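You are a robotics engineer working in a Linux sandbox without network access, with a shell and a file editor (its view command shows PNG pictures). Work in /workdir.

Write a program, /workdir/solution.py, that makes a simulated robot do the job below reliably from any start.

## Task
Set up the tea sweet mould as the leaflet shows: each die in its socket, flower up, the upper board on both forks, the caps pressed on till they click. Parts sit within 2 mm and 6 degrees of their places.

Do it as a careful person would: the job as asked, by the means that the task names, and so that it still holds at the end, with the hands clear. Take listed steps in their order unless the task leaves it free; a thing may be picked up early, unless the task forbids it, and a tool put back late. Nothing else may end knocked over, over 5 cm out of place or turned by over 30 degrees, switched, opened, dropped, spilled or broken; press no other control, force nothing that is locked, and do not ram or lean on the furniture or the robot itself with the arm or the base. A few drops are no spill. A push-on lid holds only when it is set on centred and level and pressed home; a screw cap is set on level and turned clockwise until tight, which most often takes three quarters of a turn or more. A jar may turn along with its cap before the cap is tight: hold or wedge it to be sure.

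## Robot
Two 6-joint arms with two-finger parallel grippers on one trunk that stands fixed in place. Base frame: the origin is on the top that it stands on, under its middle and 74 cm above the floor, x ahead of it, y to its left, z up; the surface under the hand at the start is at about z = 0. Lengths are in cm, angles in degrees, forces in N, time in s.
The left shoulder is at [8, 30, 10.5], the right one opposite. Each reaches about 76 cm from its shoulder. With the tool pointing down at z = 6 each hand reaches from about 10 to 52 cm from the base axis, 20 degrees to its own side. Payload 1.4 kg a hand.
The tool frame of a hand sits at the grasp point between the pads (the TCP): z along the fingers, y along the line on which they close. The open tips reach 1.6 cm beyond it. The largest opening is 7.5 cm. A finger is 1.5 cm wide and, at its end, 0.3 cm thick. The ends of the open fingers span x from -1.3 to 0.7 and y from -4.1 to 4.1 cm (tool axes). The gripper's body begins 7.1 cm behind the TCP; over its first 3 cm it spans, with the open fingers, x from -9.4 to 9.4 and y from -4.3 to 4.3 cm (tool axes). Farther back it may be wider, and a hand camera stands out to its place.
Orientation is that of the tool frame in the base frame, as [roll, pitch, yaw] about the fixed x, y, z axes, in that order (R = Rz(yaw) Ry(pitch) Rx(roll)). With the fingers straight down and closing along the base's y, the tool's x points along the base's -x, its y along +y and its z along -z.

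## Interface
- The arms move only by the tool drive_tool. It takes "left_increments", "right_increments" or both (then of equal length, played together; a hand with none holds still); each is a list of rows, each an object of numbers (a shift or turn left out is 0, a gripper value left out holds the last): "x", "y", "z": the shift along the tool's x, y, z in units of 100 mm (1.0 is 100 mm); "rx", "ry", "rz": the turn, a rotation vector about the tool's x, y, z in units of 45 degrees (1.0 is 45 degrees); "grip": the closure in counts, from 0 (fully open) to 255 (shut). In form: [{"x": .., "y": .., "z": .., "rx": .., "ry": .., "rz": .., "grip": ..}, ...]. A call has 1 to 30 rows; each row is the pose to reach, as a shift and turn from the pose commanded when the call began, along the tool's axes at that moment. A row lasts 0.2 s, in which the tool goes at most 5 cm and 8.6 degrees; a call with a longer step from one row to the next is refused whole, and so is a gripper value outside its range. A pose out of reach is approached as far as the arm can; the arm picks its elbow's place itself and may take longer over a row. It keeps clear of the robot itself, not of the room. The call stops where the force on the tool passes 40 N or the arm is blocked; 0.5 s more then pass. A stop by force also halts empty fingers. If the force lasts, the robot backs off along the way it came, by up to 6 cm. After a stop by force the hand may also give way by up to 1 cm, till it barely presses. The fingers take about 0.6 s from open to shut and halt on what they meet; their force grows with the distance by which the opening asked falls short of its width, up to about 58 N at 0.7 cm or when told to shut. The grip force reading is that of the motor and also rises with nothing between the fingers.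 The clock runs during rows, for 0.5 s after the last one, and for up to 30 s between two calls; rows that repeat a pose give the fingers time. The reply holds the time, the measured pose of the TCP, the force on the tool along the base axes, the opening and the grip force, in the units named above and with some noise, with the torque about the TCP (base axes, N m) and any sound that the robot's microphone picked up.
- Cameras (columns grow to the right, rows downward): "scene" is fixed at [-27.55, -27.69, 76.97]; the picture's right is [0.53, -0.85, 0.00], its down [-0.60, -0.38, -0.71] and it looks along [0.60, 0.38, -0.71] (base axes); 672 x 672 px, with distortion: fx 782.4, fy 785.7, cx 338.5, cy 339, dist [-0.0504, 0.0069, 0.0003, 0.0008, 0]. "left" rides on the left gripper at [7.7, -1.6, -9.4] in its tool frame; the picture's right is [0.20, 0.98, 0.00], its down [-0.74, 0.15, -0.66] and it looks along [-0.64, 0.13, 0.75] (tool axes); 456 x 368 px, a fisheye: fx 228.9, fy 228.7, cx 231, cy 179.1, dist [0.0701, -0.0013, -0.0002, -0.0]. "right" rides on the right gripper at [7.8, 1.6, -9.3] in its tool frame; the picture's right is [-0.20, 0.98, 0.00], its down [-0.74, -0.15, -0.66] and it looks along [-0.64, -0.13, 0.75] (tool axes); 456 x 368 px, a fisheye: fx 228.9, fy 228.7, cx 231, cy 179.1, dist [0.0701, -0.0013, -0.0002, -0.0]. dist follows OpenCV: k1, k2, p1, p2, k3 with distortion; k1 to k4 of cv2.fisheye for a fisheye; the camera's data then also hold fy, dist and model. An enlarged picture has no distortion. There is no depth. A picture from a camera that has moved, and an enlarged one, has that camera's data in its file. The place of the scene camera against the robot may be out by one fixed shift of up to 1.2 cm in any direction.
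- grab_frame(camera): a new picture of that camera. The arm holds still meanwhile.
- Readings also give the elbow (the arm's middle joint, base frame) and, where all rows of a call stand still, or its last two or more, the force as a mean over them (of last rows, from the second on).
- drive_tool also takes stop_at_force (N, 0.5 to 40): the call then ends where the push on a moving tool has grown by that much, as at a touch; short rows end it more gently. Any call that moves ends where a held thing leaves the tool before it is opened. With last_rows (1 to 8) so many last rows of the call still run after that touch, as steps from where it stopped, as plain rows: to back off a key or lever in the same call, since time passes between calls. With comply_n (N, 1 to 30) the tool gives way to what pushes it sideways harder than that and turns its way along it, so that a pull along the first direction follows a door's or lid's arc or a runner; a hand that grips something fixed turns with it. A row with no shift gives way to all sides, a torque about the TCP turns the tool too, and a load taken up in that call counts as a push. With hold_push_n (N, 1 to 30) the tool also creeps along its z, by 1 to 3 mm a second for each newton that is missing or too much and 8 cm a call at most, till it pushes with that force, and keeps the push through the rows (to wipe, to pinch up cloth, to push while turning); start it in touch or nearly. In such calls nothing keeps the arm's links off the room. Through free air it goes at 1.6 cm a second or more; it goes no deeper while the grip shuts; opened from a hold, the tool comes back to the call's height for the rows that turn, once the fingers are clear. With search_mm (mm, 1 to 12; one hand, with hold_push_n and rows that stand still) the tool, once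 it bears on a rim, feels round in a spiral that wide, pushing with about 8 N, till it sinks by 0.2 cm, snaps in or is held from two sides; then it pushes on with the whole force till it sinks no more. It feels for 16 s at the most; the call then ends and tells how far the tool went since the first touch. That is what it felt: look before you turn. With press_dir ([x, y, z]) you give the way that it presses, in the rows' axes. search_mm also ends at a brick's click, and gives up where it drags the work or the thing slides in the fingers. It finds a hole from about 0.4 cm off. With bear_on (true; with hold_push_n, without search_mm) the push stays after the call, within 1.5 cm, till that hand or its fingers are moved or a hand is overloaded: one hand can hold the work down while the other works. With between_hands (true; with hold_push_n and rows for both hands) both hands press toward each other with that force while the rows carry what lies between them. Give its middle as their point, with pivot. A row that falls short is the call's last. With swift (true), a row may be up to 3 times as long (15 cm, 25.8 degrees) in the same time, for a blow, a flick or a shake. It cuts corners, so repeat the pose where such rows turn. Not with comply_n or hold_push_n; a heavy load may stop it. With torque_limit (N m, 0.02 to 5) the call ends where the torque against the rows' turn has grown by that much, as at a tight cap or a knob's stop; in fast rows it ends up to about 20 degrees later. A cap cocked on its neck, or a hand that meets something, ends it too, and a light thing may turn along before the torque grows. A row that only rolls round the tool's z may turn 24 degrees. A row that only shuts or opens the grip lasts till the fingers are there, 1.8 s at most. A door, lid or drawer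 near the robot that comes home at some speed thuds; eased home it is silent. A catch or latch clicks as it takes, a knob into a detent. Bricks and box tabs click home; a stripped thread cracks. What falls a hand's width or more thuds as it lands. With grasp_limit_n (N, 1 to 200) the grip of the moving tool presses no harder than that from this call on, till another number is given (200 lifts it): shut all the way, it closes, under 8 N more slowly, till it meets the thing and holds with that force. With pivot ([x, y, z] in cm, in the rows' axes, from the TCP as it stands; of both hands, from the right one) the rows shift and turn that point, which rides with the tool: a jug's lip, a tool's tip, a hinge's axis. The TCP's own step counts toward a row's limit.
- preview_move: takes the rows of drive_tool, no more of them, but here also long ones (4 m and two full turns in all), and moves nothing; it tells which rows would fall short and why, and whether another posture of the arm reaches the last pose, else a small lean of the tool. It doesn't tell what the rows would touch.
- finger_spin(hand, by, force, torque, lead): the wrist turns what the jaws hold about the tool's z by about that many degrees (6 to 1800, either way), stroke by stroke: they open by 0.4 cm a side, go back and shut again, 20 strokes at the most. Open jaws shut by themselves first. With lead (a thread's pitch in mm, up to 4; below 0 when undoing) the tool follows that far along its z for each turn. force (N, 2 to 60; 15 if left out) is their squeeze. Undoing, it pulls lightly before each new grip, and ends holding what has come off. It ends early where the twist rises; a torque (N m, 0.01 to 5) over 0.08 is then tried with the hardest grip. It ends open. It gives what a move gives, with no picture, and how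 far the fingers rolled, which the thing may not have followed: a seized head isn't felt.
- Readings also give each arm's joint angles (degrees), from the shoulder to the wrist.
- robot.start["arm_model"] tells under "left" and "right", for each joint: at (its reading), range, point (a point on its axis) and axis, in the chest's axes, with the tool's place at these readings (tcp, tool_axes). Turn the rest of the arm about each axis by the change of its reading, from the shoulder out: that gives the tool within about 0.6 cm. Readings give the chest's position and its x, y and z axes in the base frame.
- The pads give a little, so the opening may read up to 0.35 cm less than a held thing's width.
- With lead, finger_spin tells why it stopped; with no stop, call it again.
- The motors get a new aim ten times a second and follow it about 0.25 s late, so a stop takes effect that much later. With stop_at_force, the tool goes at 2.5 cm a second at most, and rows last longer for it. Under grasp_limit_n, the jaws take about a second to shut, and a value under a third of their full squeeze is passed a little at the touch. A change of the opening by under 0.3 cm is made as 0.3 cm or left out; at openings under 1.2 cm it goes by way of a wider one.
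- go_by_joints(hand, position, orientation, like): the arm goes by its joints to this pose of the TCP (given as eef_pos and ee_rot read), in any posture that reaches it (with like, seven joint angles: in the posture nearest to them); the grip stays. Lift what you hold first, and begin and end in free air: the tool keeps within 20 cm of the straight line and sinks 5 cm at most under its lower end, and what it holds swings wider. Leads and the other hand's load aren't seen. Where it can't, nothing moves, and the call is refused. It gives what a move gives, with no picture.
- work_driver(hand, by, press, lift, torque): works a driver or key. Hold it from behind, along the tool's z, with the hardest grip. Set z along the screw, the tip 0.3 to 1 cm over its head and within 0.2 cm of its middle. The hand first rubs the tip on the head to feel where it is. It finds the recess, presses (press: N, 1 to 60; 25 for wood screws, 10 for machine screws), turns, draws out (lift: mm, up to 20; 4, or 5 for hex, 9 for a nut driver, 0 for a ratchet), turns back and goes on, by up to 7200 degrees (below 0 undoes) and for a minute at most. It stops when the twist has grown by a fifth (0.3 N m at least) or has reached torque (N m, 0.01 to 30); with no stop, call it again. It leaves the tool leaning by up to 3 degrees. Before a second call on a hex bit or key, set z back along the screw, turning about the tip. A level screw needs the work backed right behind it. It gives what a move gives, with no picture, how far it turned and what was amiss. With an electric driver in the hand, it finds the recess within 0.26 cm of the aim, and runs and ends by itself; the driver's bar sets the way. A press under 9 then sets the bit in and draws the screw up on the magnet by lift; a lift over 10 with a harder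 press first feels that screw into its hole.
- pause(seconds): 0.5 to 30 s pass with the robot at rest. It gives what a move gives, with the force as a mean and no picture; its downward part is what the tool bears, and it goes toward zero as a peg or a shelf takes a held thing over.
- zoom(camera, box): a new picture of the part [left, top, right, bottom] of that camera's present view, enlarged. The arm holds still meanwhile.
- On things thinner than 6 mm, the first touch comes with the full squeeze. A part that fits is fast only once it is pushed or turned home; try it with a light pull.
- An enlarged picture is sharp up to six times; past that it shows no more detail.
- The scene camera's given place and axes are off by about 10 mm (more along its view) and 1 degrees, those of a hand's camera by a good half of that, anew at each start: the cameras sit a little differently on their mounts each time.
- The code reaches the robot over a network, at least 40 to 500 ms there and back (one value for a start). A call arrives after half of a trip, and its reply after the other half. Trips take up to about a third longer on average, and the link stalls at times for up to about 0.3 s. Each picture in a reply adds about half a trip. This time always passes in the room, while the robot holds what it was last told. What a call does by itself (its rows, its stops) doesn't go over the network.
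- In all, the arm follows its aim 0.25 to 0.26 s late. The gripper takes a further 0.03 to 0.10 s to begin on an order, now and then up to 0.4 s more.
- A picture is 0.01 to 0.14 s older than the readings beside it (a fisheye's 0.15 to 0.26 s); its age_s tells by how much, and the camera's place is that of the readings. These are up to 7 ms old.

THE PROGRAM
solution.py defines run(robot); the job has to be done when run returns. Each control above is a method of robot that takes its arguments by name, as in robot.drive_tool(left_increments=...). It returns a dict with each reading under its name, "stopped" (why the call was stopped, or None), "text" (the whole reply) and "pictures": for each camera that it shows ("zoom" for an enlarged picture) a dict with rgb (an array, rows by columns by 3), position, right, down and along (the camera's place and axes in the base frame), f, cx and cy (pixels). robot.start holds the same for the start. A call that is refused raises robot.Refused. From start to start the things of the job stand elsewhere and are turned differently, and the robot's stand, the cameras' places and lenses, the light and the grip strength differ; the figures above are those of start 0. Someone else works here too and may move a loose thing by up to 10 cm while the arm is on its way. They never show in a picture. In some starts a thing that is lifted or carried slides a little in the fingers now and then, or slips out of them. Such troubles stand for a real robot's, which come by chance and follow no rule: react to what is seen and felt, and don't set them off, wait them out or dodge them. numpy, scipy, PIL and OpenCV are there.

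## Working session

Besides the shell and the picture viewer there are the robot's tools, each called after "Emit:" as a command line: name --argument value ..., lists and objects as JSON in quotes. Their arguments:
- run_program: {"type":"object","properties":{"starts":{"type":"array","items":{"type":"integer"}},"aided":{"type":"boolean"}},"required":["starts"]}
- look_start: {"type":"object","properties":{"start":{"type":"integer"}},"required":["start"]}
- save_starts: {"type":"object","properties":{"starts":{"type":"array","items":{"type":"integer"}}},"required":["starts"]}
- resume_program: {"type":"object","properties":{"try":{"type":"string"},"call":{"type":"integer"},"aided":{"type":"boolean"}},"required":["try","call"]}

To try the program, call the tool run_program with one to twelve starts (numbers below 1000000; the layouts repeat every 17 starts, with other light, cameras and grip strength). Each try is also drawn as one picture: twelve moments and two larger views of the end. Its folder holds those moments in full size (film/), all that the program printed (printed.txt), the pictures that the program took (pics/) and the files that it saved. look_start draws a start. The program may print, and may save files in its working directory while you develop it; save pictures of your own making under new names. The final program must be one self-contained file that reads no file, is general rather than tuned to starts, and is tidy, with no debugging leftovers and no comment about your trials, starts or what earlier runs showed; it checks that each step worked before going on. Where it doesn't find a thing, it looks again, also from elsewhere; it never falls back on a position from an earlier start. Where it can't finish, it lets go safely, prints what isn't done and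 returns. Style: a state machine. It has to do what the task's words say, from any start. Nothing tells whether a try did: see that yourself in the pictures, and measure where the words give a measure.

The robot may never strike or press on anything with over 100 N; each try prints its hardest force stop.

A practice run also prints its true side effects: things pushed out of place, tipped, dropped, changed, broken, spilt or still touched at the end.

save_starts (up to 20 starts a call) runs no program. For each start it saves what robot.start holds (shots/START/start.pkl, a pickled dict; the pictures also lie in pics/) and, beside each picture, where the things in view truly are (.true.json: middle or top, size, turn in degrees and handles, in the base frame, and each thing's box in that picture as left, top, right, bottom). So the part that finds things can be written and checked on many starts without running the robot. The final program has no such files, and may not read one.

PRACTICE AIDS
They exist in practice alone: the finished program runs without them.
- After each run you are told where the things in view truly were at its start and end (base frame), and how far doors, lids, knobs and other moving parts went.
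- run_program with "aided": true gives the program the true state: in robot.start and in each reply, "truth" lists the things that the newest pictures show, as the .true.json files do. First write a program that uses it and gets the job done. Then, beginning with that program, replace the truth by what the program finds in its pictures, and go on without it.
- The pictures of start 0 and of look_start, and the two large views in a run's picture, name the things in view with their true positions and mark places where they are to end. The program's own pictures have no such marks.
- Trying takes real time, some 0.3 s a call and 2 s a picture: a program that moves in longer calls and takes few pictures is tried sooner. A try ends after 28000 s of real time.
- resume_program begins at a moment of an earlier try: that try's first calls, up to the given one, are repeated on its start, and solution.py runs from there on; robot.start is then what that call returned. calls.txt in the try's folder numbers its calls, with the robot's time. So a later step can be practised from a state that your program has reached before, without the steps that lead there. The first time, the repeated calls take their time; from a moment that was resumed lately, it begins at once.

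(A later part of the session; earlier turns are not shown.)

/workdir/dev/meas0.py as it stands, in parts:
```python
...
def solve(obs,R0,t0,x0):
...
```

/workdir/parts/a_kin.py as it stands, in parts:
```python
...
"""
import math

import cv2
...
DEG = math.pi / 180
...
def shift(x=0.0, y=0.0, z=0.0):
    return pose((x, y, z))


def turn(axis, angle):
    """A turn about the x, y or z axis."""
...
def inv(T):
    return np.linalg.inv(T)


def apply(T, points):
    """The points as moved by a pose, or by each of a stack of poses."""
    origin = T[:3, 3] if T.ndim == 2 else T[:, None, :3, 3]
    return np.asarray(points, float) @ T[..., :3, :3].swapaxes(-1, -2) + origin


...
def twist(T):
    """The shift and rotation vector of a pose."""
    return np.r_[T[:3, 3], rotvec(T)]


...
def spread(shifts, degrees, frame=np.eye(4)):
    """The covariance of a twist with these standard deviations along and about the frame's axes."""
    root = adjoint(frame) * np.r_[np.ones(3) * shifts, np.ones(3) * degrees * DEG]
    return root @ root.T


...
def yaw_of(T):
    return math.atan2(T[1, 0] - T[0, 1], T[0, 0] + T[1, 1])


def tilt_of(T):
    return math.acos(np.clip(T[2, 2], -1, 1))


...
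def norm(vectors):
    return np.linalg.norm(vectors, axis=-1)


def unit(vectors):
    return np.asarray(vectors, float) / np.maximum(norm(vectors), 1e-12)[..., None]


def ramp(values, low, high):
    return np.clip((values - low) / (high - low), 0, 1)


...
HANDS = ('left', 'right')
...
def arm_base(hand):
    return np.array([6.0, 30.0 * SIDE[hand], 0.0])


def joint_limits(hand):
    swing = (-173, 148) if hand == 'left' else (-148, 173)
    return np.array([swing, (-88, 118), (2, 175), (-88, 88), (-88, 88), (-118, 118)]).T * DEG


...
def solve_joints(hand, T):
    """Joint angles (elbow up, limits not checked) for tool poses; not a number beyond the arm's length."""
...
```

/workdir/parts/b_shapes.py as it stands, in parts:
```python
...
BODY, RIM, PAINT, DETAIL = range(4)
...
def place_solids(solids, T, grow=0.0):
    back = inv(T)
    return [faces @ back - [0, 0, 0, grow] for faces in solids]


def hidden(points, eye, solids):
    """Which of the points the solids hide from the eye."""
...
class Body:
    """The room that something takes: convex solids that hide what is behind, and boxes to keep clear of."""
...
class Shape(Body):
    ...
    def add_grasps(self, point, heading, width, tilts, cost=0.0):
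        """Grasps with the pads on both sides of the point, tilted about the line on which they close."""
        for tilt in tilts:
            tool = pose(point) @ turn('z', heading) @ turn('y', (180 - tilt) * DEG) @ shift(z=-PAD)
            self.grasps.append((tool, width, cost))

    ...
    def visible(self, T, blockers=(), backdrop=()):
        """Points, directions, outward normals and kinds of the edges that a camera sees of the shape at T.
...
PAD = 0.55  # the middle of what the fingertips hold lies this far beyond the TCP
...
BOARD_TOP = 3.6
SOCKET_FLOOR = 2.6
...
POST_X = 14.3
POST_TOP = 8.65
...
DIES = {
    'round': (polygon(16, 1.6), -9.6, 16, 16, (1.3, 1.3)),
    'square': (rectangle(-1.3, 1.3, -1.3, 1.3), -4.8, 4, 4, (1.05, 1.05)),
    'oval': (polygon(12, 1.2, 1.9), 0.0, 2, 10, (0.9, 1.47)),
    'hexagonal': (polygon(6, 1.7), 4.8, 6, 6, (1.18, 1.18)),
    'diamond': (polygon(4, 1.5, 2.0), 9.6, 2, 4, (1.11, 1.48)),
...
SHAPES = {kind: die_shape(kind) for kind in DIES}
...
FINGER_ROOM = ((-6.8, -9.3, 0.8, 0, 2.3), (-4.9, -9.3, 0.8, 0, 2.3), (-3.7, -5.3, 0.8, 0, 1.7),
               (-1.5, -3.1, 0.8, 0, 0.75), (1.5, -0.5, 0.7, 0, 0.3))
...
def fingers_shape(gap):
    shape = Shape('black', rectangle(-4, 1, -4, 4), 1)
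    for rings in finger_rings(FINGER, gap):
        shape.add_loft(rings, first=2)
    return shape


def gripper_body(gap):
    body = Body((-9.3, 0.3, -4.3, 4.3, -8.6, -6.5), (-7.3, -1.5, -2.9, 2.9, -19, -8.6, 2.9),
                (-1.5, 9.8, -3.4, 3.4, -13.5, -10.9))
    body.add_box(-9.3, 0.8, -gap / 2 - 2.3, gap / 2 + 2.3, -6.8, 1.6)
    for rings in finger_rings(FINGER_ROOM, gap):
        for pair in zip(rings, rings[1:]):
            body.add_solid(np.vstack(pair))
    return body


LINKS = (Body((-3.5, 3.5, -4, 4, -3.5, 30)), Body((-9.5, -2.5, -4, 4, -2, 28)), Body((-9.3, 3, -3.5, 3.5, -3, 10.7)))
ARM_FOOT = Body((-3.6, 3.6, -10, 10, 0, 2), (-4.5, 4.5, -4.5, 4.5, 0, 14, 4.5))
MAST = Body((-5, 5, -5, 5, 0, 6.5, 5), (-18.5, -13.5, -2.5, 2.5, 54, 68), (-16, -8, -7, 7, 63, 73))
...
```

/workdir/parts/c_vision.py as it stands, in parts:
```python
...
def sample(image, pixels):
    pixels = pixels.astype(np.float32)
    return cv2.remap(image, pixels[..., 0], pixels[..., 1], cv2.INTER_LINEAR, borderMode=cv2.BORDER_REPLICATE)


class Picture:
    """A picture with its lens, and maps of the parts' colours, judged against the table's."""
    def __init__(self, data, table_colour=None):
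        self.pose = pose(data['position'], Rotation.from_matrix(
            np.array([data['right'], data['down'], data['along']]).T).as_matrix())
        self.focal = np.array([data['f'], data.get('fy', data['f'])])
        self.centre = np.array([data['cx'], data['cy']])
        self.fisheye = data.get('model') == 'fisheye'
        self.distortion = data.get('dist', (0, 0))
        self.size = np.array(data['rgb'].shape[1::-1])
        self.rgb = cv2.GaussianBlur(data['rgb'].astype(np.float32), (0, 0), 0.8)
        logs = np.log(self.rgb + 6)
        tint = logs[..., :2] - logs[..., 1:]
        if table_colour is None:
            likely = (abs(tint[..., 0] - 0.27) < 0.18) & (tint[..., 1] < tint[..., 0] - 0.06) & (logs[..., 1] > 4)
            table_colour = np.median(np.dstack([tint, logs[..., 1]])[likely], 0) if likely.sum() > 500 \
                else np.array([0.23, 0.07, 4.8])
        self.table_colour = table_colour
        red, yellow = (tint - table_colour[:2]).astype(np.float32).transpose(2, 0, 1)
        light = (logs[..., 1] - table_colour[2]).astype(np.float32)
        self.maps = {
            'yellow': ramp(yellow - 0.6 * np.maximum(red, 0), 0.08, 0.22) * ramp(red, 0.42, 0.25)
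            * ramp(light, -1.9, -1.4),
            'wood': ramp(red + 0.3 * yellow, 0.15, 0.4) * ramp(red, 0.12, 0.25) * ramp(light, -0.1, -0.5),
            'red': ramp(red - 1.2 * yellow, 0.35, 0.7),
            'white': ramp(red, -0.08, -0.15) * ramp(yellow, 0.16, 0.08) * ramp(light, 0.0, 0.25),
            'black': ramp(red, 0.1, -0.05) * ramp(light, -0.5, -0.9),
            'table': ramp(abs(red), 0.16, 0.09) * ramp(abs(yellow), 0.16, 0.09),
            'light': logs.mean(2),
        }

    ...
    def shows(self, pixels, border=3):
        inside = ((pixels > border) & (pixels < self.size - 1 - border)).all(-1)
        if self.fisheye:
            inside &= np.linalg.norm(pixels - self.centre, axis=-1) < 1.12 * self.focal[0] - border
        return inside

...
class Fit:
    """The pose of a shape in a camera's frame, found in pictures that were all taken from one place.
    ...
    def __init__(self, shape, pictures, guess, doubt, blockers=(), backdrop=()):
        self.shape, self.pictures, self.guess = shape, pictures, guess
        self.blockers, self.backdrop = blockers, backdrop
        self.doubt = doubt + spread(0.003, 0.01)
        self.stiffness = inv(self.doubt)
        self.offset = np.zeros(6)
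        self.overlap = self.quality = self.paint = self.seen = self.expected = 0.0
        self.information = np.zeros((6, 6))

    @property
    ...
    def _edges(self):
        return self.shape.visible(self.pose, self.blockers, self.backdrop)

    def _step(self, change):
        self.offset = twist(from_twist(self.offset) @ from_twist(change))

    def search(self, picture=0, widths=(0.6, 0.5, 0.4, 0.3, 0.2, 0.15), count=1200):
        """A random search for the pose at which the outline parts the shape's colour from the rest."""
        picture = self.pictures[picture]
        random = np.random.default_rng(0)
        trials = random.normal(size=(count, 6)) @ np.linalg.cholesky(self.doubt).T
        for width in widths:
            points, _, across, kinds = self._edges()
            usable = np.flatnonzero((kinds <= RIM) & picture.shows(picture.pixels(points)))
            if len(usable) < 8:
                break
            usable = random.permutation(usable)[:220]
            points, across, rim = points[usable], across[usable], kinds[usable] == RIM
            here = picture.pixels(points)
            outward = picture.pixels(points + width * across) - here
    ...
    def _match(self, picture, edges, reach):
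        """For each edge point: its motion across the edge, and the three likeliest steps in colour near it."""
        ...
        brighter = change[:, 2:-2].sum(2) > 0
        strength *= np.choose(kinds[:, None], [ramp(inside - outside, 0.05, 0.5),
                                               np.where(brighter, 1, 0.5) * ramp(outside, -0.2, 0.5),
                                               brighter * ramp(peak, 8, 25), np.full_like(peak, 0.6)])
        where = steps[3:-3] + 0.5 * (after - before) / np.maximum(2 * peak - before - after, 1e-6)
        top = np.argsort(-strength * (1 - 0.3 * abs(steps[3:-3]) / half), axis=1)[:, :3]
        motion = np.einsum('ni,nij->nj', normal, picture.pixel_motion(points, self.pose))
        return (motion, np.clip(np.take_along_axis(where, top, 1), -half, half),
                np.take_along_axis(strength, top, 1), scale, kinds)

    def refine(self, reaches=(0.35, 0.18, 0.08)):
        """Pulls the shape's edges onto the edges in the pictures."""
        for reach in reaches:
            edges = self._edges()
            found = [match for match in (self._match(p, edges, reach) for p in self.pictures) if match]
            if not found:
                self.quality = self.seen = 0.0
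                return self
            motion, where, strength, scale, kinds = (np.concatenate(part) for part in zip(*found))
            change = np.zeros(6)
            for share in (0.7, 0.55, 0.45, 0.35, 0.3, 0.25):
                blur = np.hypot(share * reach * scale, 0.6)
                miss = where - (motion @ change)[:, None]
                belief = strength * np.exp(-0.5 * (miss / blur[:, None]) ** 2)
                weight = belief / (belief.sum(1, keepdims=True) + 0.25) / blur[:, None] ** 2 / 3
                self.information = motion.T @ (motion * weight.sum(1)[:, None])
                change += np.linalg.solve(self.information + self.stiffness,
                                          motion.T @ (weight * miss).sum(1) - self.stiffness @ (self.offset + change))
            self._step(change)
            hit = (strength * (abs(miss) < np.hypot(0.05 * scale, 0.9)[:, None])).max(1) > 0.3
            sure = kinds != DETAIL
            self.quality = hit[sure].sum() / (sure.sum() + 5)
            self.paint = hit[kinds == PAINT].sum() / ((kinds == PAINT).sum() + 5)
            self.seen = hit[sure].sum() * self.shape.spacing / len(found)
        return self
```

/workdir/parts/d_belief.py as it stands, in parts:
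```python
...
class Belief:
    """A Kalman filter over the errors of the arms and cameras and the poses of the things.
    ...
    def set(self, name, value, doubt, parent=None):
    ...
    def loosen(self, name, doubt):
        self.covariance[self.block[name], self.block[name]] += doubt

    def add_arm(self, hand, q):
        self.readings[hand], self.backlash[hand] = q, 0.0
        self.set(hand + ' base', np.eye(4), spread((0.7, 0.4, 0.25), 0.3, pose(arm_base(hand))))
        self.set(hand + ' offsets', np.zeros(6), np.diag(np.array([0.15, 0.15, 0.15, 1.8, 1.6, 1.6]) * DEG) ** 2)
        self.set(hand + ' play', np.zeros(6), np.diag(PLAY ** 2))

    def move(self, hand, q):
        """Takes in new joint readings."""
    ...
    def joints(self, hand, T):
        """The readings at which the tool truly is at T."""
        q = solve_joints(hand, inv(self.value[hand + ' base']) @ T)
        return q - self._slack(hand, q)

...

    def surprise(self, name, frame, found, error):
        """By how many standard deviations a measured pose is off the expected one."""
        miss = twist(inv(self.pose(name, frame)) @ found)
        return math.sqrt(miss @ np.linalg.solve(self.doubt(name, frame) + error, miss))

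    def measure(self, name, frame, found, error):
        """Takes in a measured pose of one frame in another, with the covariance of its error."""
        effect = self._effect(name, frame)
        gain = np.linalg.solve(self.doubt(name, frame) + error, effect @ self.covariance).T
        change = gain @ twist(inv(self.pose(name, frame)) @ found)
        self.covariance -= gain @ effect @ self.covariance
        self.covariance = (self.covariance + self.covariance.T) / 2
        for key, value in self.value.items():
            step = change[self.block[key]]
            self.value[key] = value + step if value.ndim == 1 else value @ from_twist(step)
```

```bash
cd /workdir && python - <<'E'
p='/workdir/parts/d_belief.py'
s=open(p).read()
s=s.replace('''    def surprise(self, name, frame, found, error):
        """By how many standard deviations a measured pose is off the expected one."""
        miss = twist(inv(self.pose(name, frame)) @ found)
''','''    def surprise(self, name, frame, miss, error):
        """By how many standard deviations a measured pose is off the expected one."""
''')
s=s.replace('''    def measure(self, name, frame, found, error):
        """Takes in a measured pose of one frame in another, with the covariance of its error."""''','''    def measure(self, name, frame, miss, error):
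        """Takes in the twist from the expected to the measured pose of one frame in another, and its covariance."""''')
s=s.replace("change = gain @ twist(inv(self.pose(name, frame)) @ found)","change = gain @ miss")
open(p,'w').write(s)

p='/workdir/parts/c_vision.py'
s=open(p).read()
s=s.replace('''        self.information = np.zeros((6, 6))
''','''        self.miss, self.error = np.zeros(6), self.doubt
''')
s=s.replace("np.take_along_axis(strength, top, 1), scale, kinds)","np.take_along_axis(strength, top, 1), scale, kinds, normal)")
s=s[:s.index('    def refine')]+'''    def refine(self, reaches=(0.35, 0.18, 0.08)):
        """Pulls the shape's edges onto the edges in the pictures, and judges the outcome."""
        for reach in reaches:
            edges = self._edges()
            found = [match for match in (self._match(p, edges, reach) for p in self.pictures) if match]
            if not found:
                return self
            motion, where, strength, scale, kinds, normal = (np.concatenate(part) for part in zip(*found))
            change = np.zeros(6)
            for share in (0.7, 0.55, 0.45, 0.35, 0.3, 0.25):
                blur = np.hypot(share * reach * scale, 0.6)
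                miss = where - (motion @ change)[:, None]
                trust = strength * np.exp(-0.5 * (miss / blur[:, None]) ** 2)
                weight = trust / (trust.sum(1, keepdims=True) + 0.25) / blur[:, None] ** 2 / 3
                information = motion.T @ (motion * weight.sum(1)[:, None])
                change += np.linalg.solve(information + self.stiffness,
                                          motion.T @ (weight * miss).sum(1) - self.stiffness @ (self.offset + change))
            pull = self.stiffness @ (self.offset + change)
            self._step(change)

        hit = (strength * (abs(miss) < np.hypot(0.36 * self.shape.spacing * scale, 0.9)[:, None])).max(1) > 0.3
        sure = (kinds != DETAIL) & ((kinds != PAINT) | (scale > 14))
        every, matched = (normal[which].T @ normal[which] for which in (sure, sure & hit))
        worst_way = np.linalg.eigvals(np.linalg.solve(every + 3 * np.eye(2), matched + np.eye(2))).real.min()
        self.quality = (worst_way + hit[sure].sum() / (sure.sum() + 5)) / 2
        self.paint = hit[kinds == PAINT].sum() / ((kinds == PAINT).sum() + 5)
        self.expected = max((match[4] != DETAIL).sum() for match in found) * self.shape.spacing
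        self.sharpness = np.percentile(scale, 85)

        error = inv(information + inv(spread(3, 30)))
        self.miss = self.offset + error @ pull
        middle = edges[0].mean(0)
        size = 2.5 * norm(edges[0].std(0)) + 0.1
        depth = np.r_[middle @ self.pose[:3, :3], 0, 0, 0] * (0.02 + 0.5 / self.sharpness) / size
        self.error = 4 * error + np.outer(depth, depth) + spread(0.015, 2.5 / size, pose(apply(inv(self.pose), middle)))
        return self


'''
s=s.replace("self.overlap = self.quality = self.paint = self.seen = self.expected = 0.0","self.overlap = self.quality = self.paint = self.sharpness = self.expected = 0.0")
s=s.replace('''            likely = (abs(tint[..., 0] - 0.27) < 0.18)''','''            likely = (abs(tint[..., 0] - 0.27) < 0.18)''')
open(p,'w').write(s)

p='/workdir/parts/b_shapes.py'
s=open(p).read()
s=s.replace('''        for tilt in tilts:
            tool = pose(point) @ turn('z', heading) @ turn('y', (180 - tilt) * DEG) @ shift(z=-PAD)
''','''        for tilt in np.array(tilts) * DEG:
            back = PAD + 0.3 * min(1, abs(math.sin(tilt)) / 0.6)
            tool = pose(point) @ turn('z', heading) @ turn('y', math.pi - tilt) @ shift(z=-back)
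''')
s=s.replace('''LINKS = (''','''BRASS_AND_LABEL = Body((-2.8, 2.8, -3.7, -3.5, 0.3, 3.3),
                       *((x - 0.6, x + 0.6, -0.6, 0.6, BOARD_TOP, POST_TOP) for x in (-POST_X, POST_X)))
LINKS = (''')
open(p,'w').write(s)
E
cat > parts/e_world.py <<'E'
# ---------------------------------------------------------------- seeing

GOOD_FIT = 0.55
LEAST_AREA = {'white': 150, 'wood': 25, 'yellow': 2.0, 'red': 1.2}  # of a patch that may be a thing


def read_pose(reply, hand):
    return pose(reply[hand + '_eef_pos'], Rotation.from_euler('xyz', reply[hand + '_ee_rot'], True).as_matrix())


def level_doubt(T, shifts, degrees):
    """The doubt of a thing at T that may have slid and turned on a level surface."""
    return spread((shifts, shifts, 0.02), (0.1, 0.1, degrees), pose(rotation=T[:3, :3].T))


class Thing:
    def __init__(self, name, kind):
        self.name, self.kind, self.shape = name, kind, SHAPES[kind]
        self.known = False
        self.seat = None  # the place on the mould where it has been seen to sit


class View:
    """A camera's whole picture."""

    def __init__(self, camera, data):
        self.camera, self.frame, self.picture = camera, camera + ' camera', Picture(data)


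class World:
    """What the robot knows of itself and the things, and the looking that keeps it up to date."""

    def __init__(self, robot):
        self.robot = robot
        self.belief = Belief()
        self.leaflet, self.lower = Thing('leaflet', 'leaflet'), Thing('lower board', 'lower')
        self.things = [self.leaflet, self.lower, Thing('upper board', 'upper')]
        self.things += [Thing(f'{kind} die', kind) for kind in DIES]
        self.things += [Thing(f'{kind} {number}', kind) for kind in ('fork', 'cap') for number in (1, 2)]
        self.gap = {}
        self.puzzles = []  # spots where something showed that couldn't be told
        cameras = {name: Picture(data).pose for name, data in robot.start['pictures'].items()}
        self.belief.set('scene camera', cameras['scene'], spread((0.9, 0.9, 1.3), 0.9))
        for hand in HANDS:
            tool = read_pose(robot.start, hand)
            self.belief.add_arm(hand, solve_joints(hand, tool))
            self.belief.set(hand + ' camera', inv(tool) @ cameras[hand], spread(0.55, 0.4), hand)
        self.read(robot.start)

    def read(self, reply):
        for hand in HANDS:
            self.belief.move(hand, solve_joints(hand, read_pose(reply, hand)))
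            self.gap[hand] = reply[hand + '_finger_gap']

    def pose(self, thing):
        return self.belief.pose(thing.name)

    def holder(self, thing):
        parent = self.belief.parent.get(thing.name)
        return parent if thing.known and parent in HANDS else None

    def loose(self):
        return [thing for thing in self.things if thing.known and not thing.seat and not self.holder(thing)]

    def robot_bodies(self, hands=HANDS):
        bodies = [(MAST, np.eye(4))] + [(ARM_FOOT, pose(arm_base(hand))) for hand in HANDS]
        for hand in hands:
            links = self.belief.links(hand, self.belief.readings[hand])
            bodies += [*zip(LINKS, links), (gripper_body(round(self.gap[hand], 1)), links[-1])]
        return bodies

    def blockers(self, frame=None, skip=None, hands=HANDS):
        """The solids of the robot and of the things, in a frame."""
        back = inv(self.belief.pose(frame))
        margin = 1.0 if frame == 'scene camera' else 0.1
        solids = [solid for body, T in self.robot_bodies(hands) for solid in place_solids(body.solids, back @ T, margin)]
        return solids + self._solids(frame, [thing for thing in self.things if thing is not skip], -0.03)

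    def _solids(self, frame, things, margin):
        return [solid for thing in things if thing.known
                for solid in place_solids(thing.shape.solids, self.belief.pose(thing.name, frame), margin)]

    def grab(self, camera):
        return View(camera, self.robot.grab_frame(camera=camera)['pictures'][camera])

    def enlarge(self, view, points):
        """A list with an enlarged picture of these points of the camera's frame; empty if they are out of view."""
        pixels, size = view.picture.pixels(points), view.picture.size
        pixels = pixels[view.picture.shows(pixels, -10)]
        if not len(pixels):
            return []
        half = np.clip(0.6 * np.ptp(pixels, axis=0).max() + 6, size[0] / 12, size[1] / 2)
        middle = np.clip((pixels.min(0) + pixels.max(0)) / 2, half, size - half)
        reply = self.robot.zoom(camera=view.camera, box=[int(v) for v in np.r_[middle - half, middle + half]])
        return [Picture(reply['pictures']['zoom'], view.picture.table_colour)]

    def see_fingers(self, hand):
        """Finds where the hand's camera sits, from the fingers in its picture."""
        view, shape = self.grab(hand), fingers_shape(self.gap[hand])
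        guess = self.belief.pose(hand, view.frame)
        pictures = [view.picture] + self.enlarge(view, apply(guess, shape.edges[:, 0]))
        fit = Fit(shape, pictures, guess, self.belief.doubt(hand, view.frame)).search(0.25).refine()
        note('fingers', hand, fit=fit)  # dev
        if fit.quality > GOOD_FIT:
            self.belief.measure(hand, view.frame, fit.miss, fit.error + spread(0.02, 1.0))
        return fit.quality > GOOD_FIT

    def track(self, thing, view, closely=False):
        """Corrects the belief by what the view shows of a known thing.

        Gives True if it is seen, False if it should show but doesn't, and None if the view can't tell.
        """
        name, shape, belief = thing.name, thing.shape, self.belief
        guess, doubt = belief.pose(name, view.frame), belief.doubt(name, view.frame)
        blockers = self.blockers(view.frame, thing)
        alike = [other for other in self.things if other is not thing and other.shape.colour == shape.colour]
        backdrop = self._solids(view.frame, alike, 0.05)
        points = shape.visible(guess, blockers)[0]
        if view.picture.shows(view.picture.pixels(points)).sum() * shape.spacing < 1.8 * shape.radius:
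            return None
        pictures = (self.enlarge(view, points) if closely else []) + [view.picture]

        fit = Fit(shape, pictures, guess, doubt + spread(0.05, 6 / shape.radius), blockers, backdrop)
        if np.trace(doubt[:3, :3]) + np.trace(doubt[3:, 3:]) * shape.radius ** 2 / 3 > 0.35 ** 2:
            fit.search(0.4)
        fit.refine()
        if fit.quality < GOOD_FIT + 0.1 or belief.surprise(name, view.frame, fit.miss, fit.error) > 4.5:
            if belief.parent[name]:
                moved = spread(0.4, 25 / shape.radius + 2, pose(shape.middle))
            else:
                moved = level_doubt(self.pose(thing), 0.8, 40 / shape.radius)
            wider = Fit(shape, pictures, guess, fit.doubt + moved, blockers, backdrop).search(0.4).refine()
            note('  first', name, view.camera, fit=fit)  # dev
            fit = wider if wider.quality > fit.quality - 0.02 else fit
            if fit.quality > GOOD_FIT and belief.surprise(name, view.frame, fit.miss, fit.error) > 4.5:
                note('  MOVED', name, belief.surprise(name, view.frame, fit.miss, fit.error))  # dev
                belief.loosen(name, moved)
        note('track', name, view.camera, belief.surprise(name, view.frame, fit.miss, fit.error), fit=fit)  # dev
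        if fit.quality < GOOD_FIT:
            return False if fit.sharpness * shape.radius > 18 and fit.expected > 3 * shape.radius else None
        belief.measure(name, view.frame, fit.miss, fit.error + (spread(0.5, 3) if thing is self.leaflet else 0))
        return True

    def scan(self, view):
        """Checks the loose things that the view shows, and looks in it for the missing ones."""
        for thing in sorted(self.loose(), key=lambda thing: thing is not self.lower):
            if self.track(thing, view) is False and thing is not self.leaflet:
                thing.known = self.track(thing, view, closely=True) is not False
        for colour in LEAST_AREA:
            tried = np.zeros(view.picture.size[::-1], bool)
            for _ in range(12):
                if all(thing.known for thing in self.things if thing.shape.colour == colour):
                    break
                pixels = self._strange_patch(view, colour, tried)
                if pixels is None:
                    break
                if not self._identify(view, colour, pixels):
                    tried[pixels[:, 1], pixels[:, 0]] = True

    def _strange_patch(self, view, colour, tried):
        """The pixels of the largest patch of a colour that no known thing accounts for."""
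        picture, camera = view.picture, self.belief.pose(view.frame)
        mask = cv2.morphologyEx((picture.maps[colour] > 0.5).astype(np.uint8), cv2.MORPH_CLOSE, np.ones((3, 3)))
        pixels = np.argwhere(mask & ~tried)[:, ::-1]
        rays = picture.rays(pixels)
        distance = camera[2, 3] / np.maximum(-rays @ camera[2, :3], 0.2)
        points = rays * distance[:, None]
        x, y, _ = apply(camera, points).T
        keep = picture.shows(pixels) & (x > -8) & (np.hypot(x - 6, abs(y) - 30) < (110 if colour == 'white' else 78))
        same = [thing for thing in self.things if thing.shape.colour in (colour, 'white')]
        bodies = self.robot_bodies() if colour == 'white' else []
        if colour == 'yellow' and self.lower.known:
            bodies.append((BRASS_AND_LABEL, self.pose(self.lower)))
        solids = self._solids(view.frame, same, 0.5)
        solids += [solid for body, T in bodies for solid in place_solids(body.solids, inv(camera) @ T, 0.5)]
        keep[keep] = ~hidden(points[keep], np.zeros(3), solids)
        area = np.zeros(mask.shape)
        area[pixels[keep, 1], pixels[keep, 0]] = (distance[keep] / picture.focal[0]) ** 2
        mask = cv2.morphologyEx((area > 0).astype(np.uint8), cv2.MORPH_OPEN, np.ones((5, 5)))
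        labels = cv2.connectedComponents(mask)[1]
        areas = np.bincount(labels.ravel(), (area * mask).ravel())
        return np.argwhere(labels == areas.argmax())[:, ::-1] if areas.max() > LEAST_AREA[colour] else None

    def _identify(self, view, colour, pixels):
        """Tries each kind of thing of the colour on a patch, and takes in the one that fits."""
        camera = self.belief.pose(view.frame)
        random = np.random.default_rng(0)
        small = colour in ('yellow', 'red')
        seeds = random.choice(pixels, 200 if small else 900)
        rays = view.picture.rays(seeds + random.normal(size=seeds.shape) * 0.25 * pixels.std(0)) @ camera[:3, :3].T
        rays /= np.maximum(-rays[:, 2:], 0.1)
        spots = camera[:3, 3] + rays * (camera[2, 3] - 2)
        pictures = [view.picture]
        if colour != 'white':
            pictures = self.enlarge(view, apply(inv(camera), spots + 1.5 * unit(random.normal(size=spots.shape))))
            pictures += [] if small and pictures else [view.picture]
        blockers = self.blockers(view.frame)
        backdrop = self._solids(view.frame, [thing for thing in self.things if thing.shape.colour == colour], 0.05)
        missing = {thing.kind for thing in self.things if not thing.known}
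        kinds = [kind for kind, shape in SHAPES.items() if shape.colour == colour]
        levels = self._levels(camera[:3, 3], np.median(rays, 0))
        upright = [(kind, np.eye(4)) for kind in kinds]
        otherwise = [(kind, shift(z=level) @ rest) for kind in kinds if kind in missing
                     for level in levels for rest in SHAPES[kind].rests[0 if level else 1:]]
        results = []
        for ways in (upright, otherwise):
            for kind, rest in ways:
                shape = SHAPES[kind]
                for T in rough_poses(shape, rest, pictures[-1], camera, rays):
                    self.belief.set('candidate', T, level_doubt(T, 0.2 + shape.radius / 15, 30 / shape.radius + 1))
                    doubt = self.belief.doubt('candidate') + spread(0.1, 1.0)
                    guess = self.belief.pose('candidate', view.frame)
                    doubt += np.pad(np.outer(*[0.015 * inv(guess)[:3, 3]] * 2), (0, 3))
                    fit = Fit(shape, pictures, guess, doubt, blockers, backdrop)
                    results.append((fit.search(2 * shape.spacing, 500).refine(), kind, T))
            fit, kind, T = max(results, key=lambda result: result[0].quality)
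            if fit.quality > 0.8:
                break
        rival = max((other.quality for other, name, _ in results if name != kind), default=0)
        note('identify', kind, view.camera, 'rival', rival, T[:3, 3], yaw_of(T) / DEG, tilt_of(T) / DEG, fit=fit)  # dev
        if fit.quality < max(GOOD_FIT + 0.1 * small, rival + 0.05) or fit.expected < 2.2 * fit.shape.radius \
                or kind not in missing:
            self.puzzles.append(np.median(spots, 0))
            return False
        thing = next(thing for thing in self.things if thing.kind == kind and not thing.known)
        found = camera @ fit.pose
        T = pose(np.r_[found[:2, 3], T[2, 3]]) @ turn('z', yaw_of(found @ inv(T))) @ pose(rotation=T[:3, :3])
        self.belief.set(thing.name, T, level_doubt(T, 5, 20) + (spread(0.5, 3) if thing is self.leaflet else 0))
        miss = twist(inv(self.belief.pose(thing.name, view.frame)) @ fit.pose) + fit.miss - fit.offset
        self.belief.measure(thing.name, view.frame, miss, fit.error)
        thing.known = True
        return True

    def _levels(self, eye, ray):
        """The heights of the surfaces that a thing seen along a ray may lie on. The ray falls by 1."""
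        levels = [0.0]
        for board in self.things:
            if board.known and board.shape.colour == 'wood' and not self.holder(board):
                T = self.pose(board)
                top = T[2, 3] + board.shape.height
                spot = apply(inv(T), eye + ray * (eye[2] - top - 1.3))
                if (abs(spot[:2]) < board.shape.outline.max(0) + 1.5).all():
                    levels += [top, SOCKET_FLOOR] if board is self.lower else [top]
        return levels


E
python - <<'E'
p='/workdir/parts/c_vision.py'
s=open(p).read()
s=s.replace('''    def search(self, picture=0, widths=(0.6, 0.5, 0.4, 0.3, 0.2, 0.15), count=1200):''','''    def search(self, tolerance, count=1200):''')
s=s.replace("picture = self.pictures[picture]","picture = self.pictures[-1]").replace("for width in widths:","for width in tolerance * np.array([1.5, 1.2, 0.9, 0.6, 0.4]):")
s+='''def rough_poses(shape, rest, picture, camera, rays):
    """The likeliest poses of a shape that lies in one way, with its middle on one of the rays, which fall by 1."""
    middle = apply(rest, shape.middle)
    spots = camera[:3, 3] + rays * (camera[2, 3] - middle[2]) - middle
    centre = np.median(spots, 0)
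    period = 2 * math.pi / (len(shape.symmetries) if abs(rest[2, 2]) > 0.9 else 1)
    width, colour = 0.25 + shape.radius / 25, picture.maps[shape.colour]
    found = []
    for yaw in np.linspace(0, period, math.ceil(period * shape.radius / width / 2), endpoint=False):
        T = turn('z', yaw) @ rest
        points, _, across, kinds = shape.visible(inv(camera) @ pose(centre) @ T)
        outline = np.flatnonzero(kinds == BODY)
        outline = outline[::len(outline) // 70 + 1]
        moved = points[outline] + ((spots - centre) @ camera[:3, :3])[:, None]
        inner, outer = (picture.pixels(moved + step * across[outline]) for step in (-width, width))
        score = (np.maximum(sample(colour, inner) - sample(colour, outer), 0) * picture.shows(outer)).mean(1)
        found.append((score.max(), pose(spots[score.argmax()]) @ T))
    found.sort(key=lambda pair: -pair[0])
    best = [T for score, T in found[:3] if score > 0.75 * found[0][0]] or [found[0][1]]
    return best + [pose(T[:3, 3] + T[:3, :3] @ shape.middle) @ turn('z', math.pi) @ pose(rotation=T[:3, :3])
                   @ pose(-shape.middle) for T in best[:2] if period > 6]


'''
open(p,'w').write(s)
p='/workdir/parts/b_shapes.py'
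s=open(p).read()
s=s.replace("def gripper_body(gap):","@functools.cache\ndef gripper_body(gap):")
open(p,'w').write(s)
p='/workdir/parts/a_kin.py'
s=open(p).read()
s=s.replace("import math\n","import functools\nimport math\n")
open(p,'w').write(s)
E
cat > parts/f_plan.py <<'E'
# ---------------------------------------------------------------- planning

HOVER = 4.5  # the hand comes down on a thing, and leaves it, over this height
ROOMY = 2.2  # clearance that is enough on the way


def box_distance(points, half, rounding):
    x, y, z = np.moveaxis(abs(points) - half + (rounding, rounding, 0), -1, 0)
    side = np.hypot(np.maximum(x, 0), np.maximum(y, 0)) + np.minimum(np.maximum(x, y), 0) - rounding
    return np.hypot(np.maximum(side, 0), np.maximum(z, 0)) + np.minimum(np.maximum(side, z), 0)


def finger_balls():
    """Balls (x, y, z, radius) that stand for the shut fingers but their very ends, with a margin."""
    levels, *sides = np.array(FINGER_ROOM).T
    balls = []
    for z in (1.0, 0.3, -0.5, -1.5, -2.6, -3.7, -5.2):
        x0, x1, _, thick = (np.interp(z, levels, side) for side in sides)
        for x in np.linspace(x0 + thick / 2, x1 - thick / 2, math.ceil((x1 - x0) / (0.5 + thick * 0.7)) + 1):
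            balls += [(x, y, z, thick / 2 + 0.07 * (1 - z)) for y in (-thick / 2, thick / 2)]
    return np.array(balls)


FINGER_BALLS = finger_balls()
HAND_BALLS = np.array([(x, y, -7.8, 2.2) for x in (-8, -4.5, -1) for y in (-2.8, 0, 2.8)]
                      + [(-4.4, 0, z, 3.9) for z in (-11, -14.5, -18)]
                      + [(1.5, 0, -12, 2.0), (4.5, 0, -11.5, 2.4), (8.1, -1.6, -10.7, 2.4), (8.1, 1.6, -10.7, 2.4)])
LINK_BALLS = (np.array([(0, 0, 15, 5.0), (0, 0, 21, 5.5), (0, 0, 27, 6.0)]),
              np.array([(-6, 0, z, 5.2) for z in (2, 8, 14, 19, 24.5)]),
              np.array([(-6.2, 0, 7.2, 5.0), (-3.5, 0, 2, 5.0)]))


def joint_room(hand, q):
    """The least angle that is left to a joint's limit, or to the stretched arm; below 0 if out of reach."""
    low, high = joint_limits(hand)
    low[2] = 30 * DEG
    low[0], high[0] = max(low[0], -135 * DEG), min(high[0], 135 * DEG)
    return np.nan_to_num(np.minimum(q - low, high - q).min(-1), nan=-1)


class Space:
    """The room in which one arm moves."""

    def __init__(self, world, hand, skip=None, other_arm=True):
        self.belief, self.hand, self.gap = world.belief, hand, world.gap[hand]
        bodies = world.robot_bodies([other for other in HANDS if other != hand and other_arm])
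        self.load = np.zeros((0, 4))
        for thing in world.things:
            if thing is skip or not thing.known:
                continue
            if world.holder(thing) == hand:
                self.load = np.pad(apply(self.belief.pose(thing.name, hand), thing.shape.skin), ((0, 0), (0, 1)))
            else:
                bodies.append((thing.shape, world.pose(thing)))
        self.boxes = [(T @ frame, half, rounding) for body, T in bodies for frame, half, rounding in body.boxes]

    def distance(self, points):
        """From each point to the nearest obstacle, up to 9."""
        result = np.full(points.shape[:-1], 9.0)
        x, y, z = np.moveaxis(points, -1, 0).astype(np.float32)
        for T, half, rounding in self.boxes:
            reach = abs(T[:3, :3]) @ half + 9
            near = (z < T[2, 3] + reach[2]) & (abs(x - T[0, 3]) < reach[0]) & (abs(y - T[1, 3]) < reach[1])
            result[near] = np.minimum(result[near], box_distance(apply(inv(T), points[near]), half, rounding))
        return result

    def clearance(self, q, gaps=None):
        """For each row of joint readings, how clear the arm and its load are of everything."""
        links = self.belief.links(self.hand, q)
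        balls = np.vstack([FINGER_BALLS, HAND_BALLS, self.load])
        points = apply(links[-1], balls[:, :3])
        opening = links[-1][:, :3, 1] * np.reshape(self.gap if gaps is None else gaps, (-1, 1)) / 2
        points[:, :len(FINGER_BALLS)] += np.sign(FINGER_BALLS[:, 1:2]) * opening[:, None]
        frame, half, _ = LINKS[0].boxes[0]
        own = (box_distance(apply(inv(links[0] @ frame), points), half, 1.5) - balls[:, 3]).min(1)
        points = np.hstack([points] + [apply(T, link[:, :3]) for T, link in zip(links, LINK_BALLS)])
        radii = np.vstack([balls, *LINK_BALLS])[:, 3]
        return np.minimum(own, (np.minimum(self.distance(points), points[..., 2]) - radii).min(1))

    def effort(self, tools, gaps, lifts):
        """How awkward each tool pose is to reach, along with the poses shifted from it by the lifts."""
        stages = [self.belief.joints(self.hand, pose(lift) @ tools) for lift in [np.zeros(3), *lifts]]
        room = np.min([joint_room(self.hand, q) for q in stages], 0)
        tilt = np.arccos(np.clip(-tools[:, 2, 2], -1, 1))
        good = (room > 4 * DEG) & (tilt < 65 * DEG) & (abs(tools[:, 2, 1]) < 0.55)
        clear = np.full(len(tools), ROOMY)
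        for q in (stages[0], stages[-1]):
            for chunk in np.array_split(np.flatnonzero(good), good.sum() // 2000 + 1):
                clear[chunk] = np.minimum(clear[chunk], self.clearance(q[chunk], gaps[chunk]))
            good &= clear > 0.15
        cost = (tilt / (30 * DEG)) ** 2 + 8 * abs(tools[:, 2, 1]) + 3 * ramp(room, 18 * DEG, 4 * DEG) ** 2 \
            + 4 * ramp(clear, 0.75, 0.15) ** 2 + 0.1 * stages[0][:, 5] ** 2 + ramp(stages[0][:, 2], 80 * DEG, 30 * DEG)
        return np.where(good, cost, np.inf)

    def route(self, goal):
        """Joint readings to pass on the way to the goal, or None."""
        ends = np.array([self.belief.readings[self.hand], goal])
        scale = np.array([40, 40, 35, 25, 18, 10])  # roughly how far each joint moves the hand
        snug = np.minimum(self.clearance(ends), ROOMY) - 0.15

        def free(q):
            needed = (snug + 0.1 * norm((q[:, None] - ends) * scale)).min(1)
            return self.clearance(q) > np.minimum(needed, ROOMY)

        def passable(a, b):
            return free(np.linspace(a, b, int(norm((b - a) * scale) / 0.7) + 2)).all()

        if passable(*ends):
            return ends
        random = np.random.default_rng(0)
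        for count in (300, 900):
            share = np.clip(random.uniform(-0.5, 1.5, (count, 1)), 0, 1)
            nodes = ends[0] + share * (ends[1] - ends[0]) \
                + (random.normal(size=(count, 6)) - (0, 1, 0.5, 0, 0, 0)) / scale * random.uniform(1, 4, (count, 1)) ** 2
            nodes = nodes[joint_room(self.hand, nodes) > 2 * DEG]
            nodes = np.vstack([ends, nodes[free(nodes)]])
            lengths = norm((nodes[:, None] - nodes) * scale) ** 1.1 + 3
            checked = {}
            for _ in range(count // 2):
                total, before = dijkstra(lengths, indices=1, return_predecessors=True)
                if np.isinf(total[0]):
                    break
                path = [0]
                while path[-1] != 1:
                    path.append(before[path[-1]])
                for a, b in zip(path, path[1:]):
                    if (a, b) not in checked:
                        checked[a, b] = passable(nodes[a], nodes[b])
                    if not checked[a, b]:
                        lengths[a, b] = lengths[b, a] = np.inf
                        lengths[max(a, b)] += 0.5
                if all(checked[step] for step in zip(path, path[1:])):
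                    return nodes[path]
        return None

    def viewpoints(self, points, solids, distance, slope):
        """Joint readings, the best first, at which the camera sees the points from about this distance and slope."""
        low, high = joint_limits(self.hand)
        target = points.mean(0)
        q = np.random.default_rng(0).uniform(low, high, (40000, 6)) * (0.35, 0.7, 1, 1, 0.6, 0.95)
        q[:, 0] += math.atan2(*(target - arm_base(self.hand))[1::-1])
        q = q[(joint_room(self.hand, q) > 5 * DEG) & (abs(q[:, 1:4].sum(1) - 160 * DEG) < 50 * DEG)]
        cameras = self.belief.links(self.hand, q)[-1] @ self.belief.value[self.hand + ' camera']
        sight = target - cameras[:, :3, 3]
        aim = (cameras[:, :3, :3] @ unit((0, -0.4, 1)) * unit(sight)).sum(1)
        cost = 40 * (1 - aim) + abs(norm(sight) - distance) / 6 + 3 * abs(np.arcsin(-unit(sight)[:, 2]) - slope) \
            + 0.3 * norm(q - self.belief.readings[self.hand])
        best = np.argsort(cost)[:250]
        best = best[(self.clearance(q[best]) > 2 * ROOMY) & (aim[best] > 0.9)][:40]
        shown = np.array([1 - hidden(points, eye, solids).mean() for eye in cameras[best, :3, 3]])
        return q[best[np.argsort(cost[best] - 8 * shown)]]


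E
```

```text
(no output)
```

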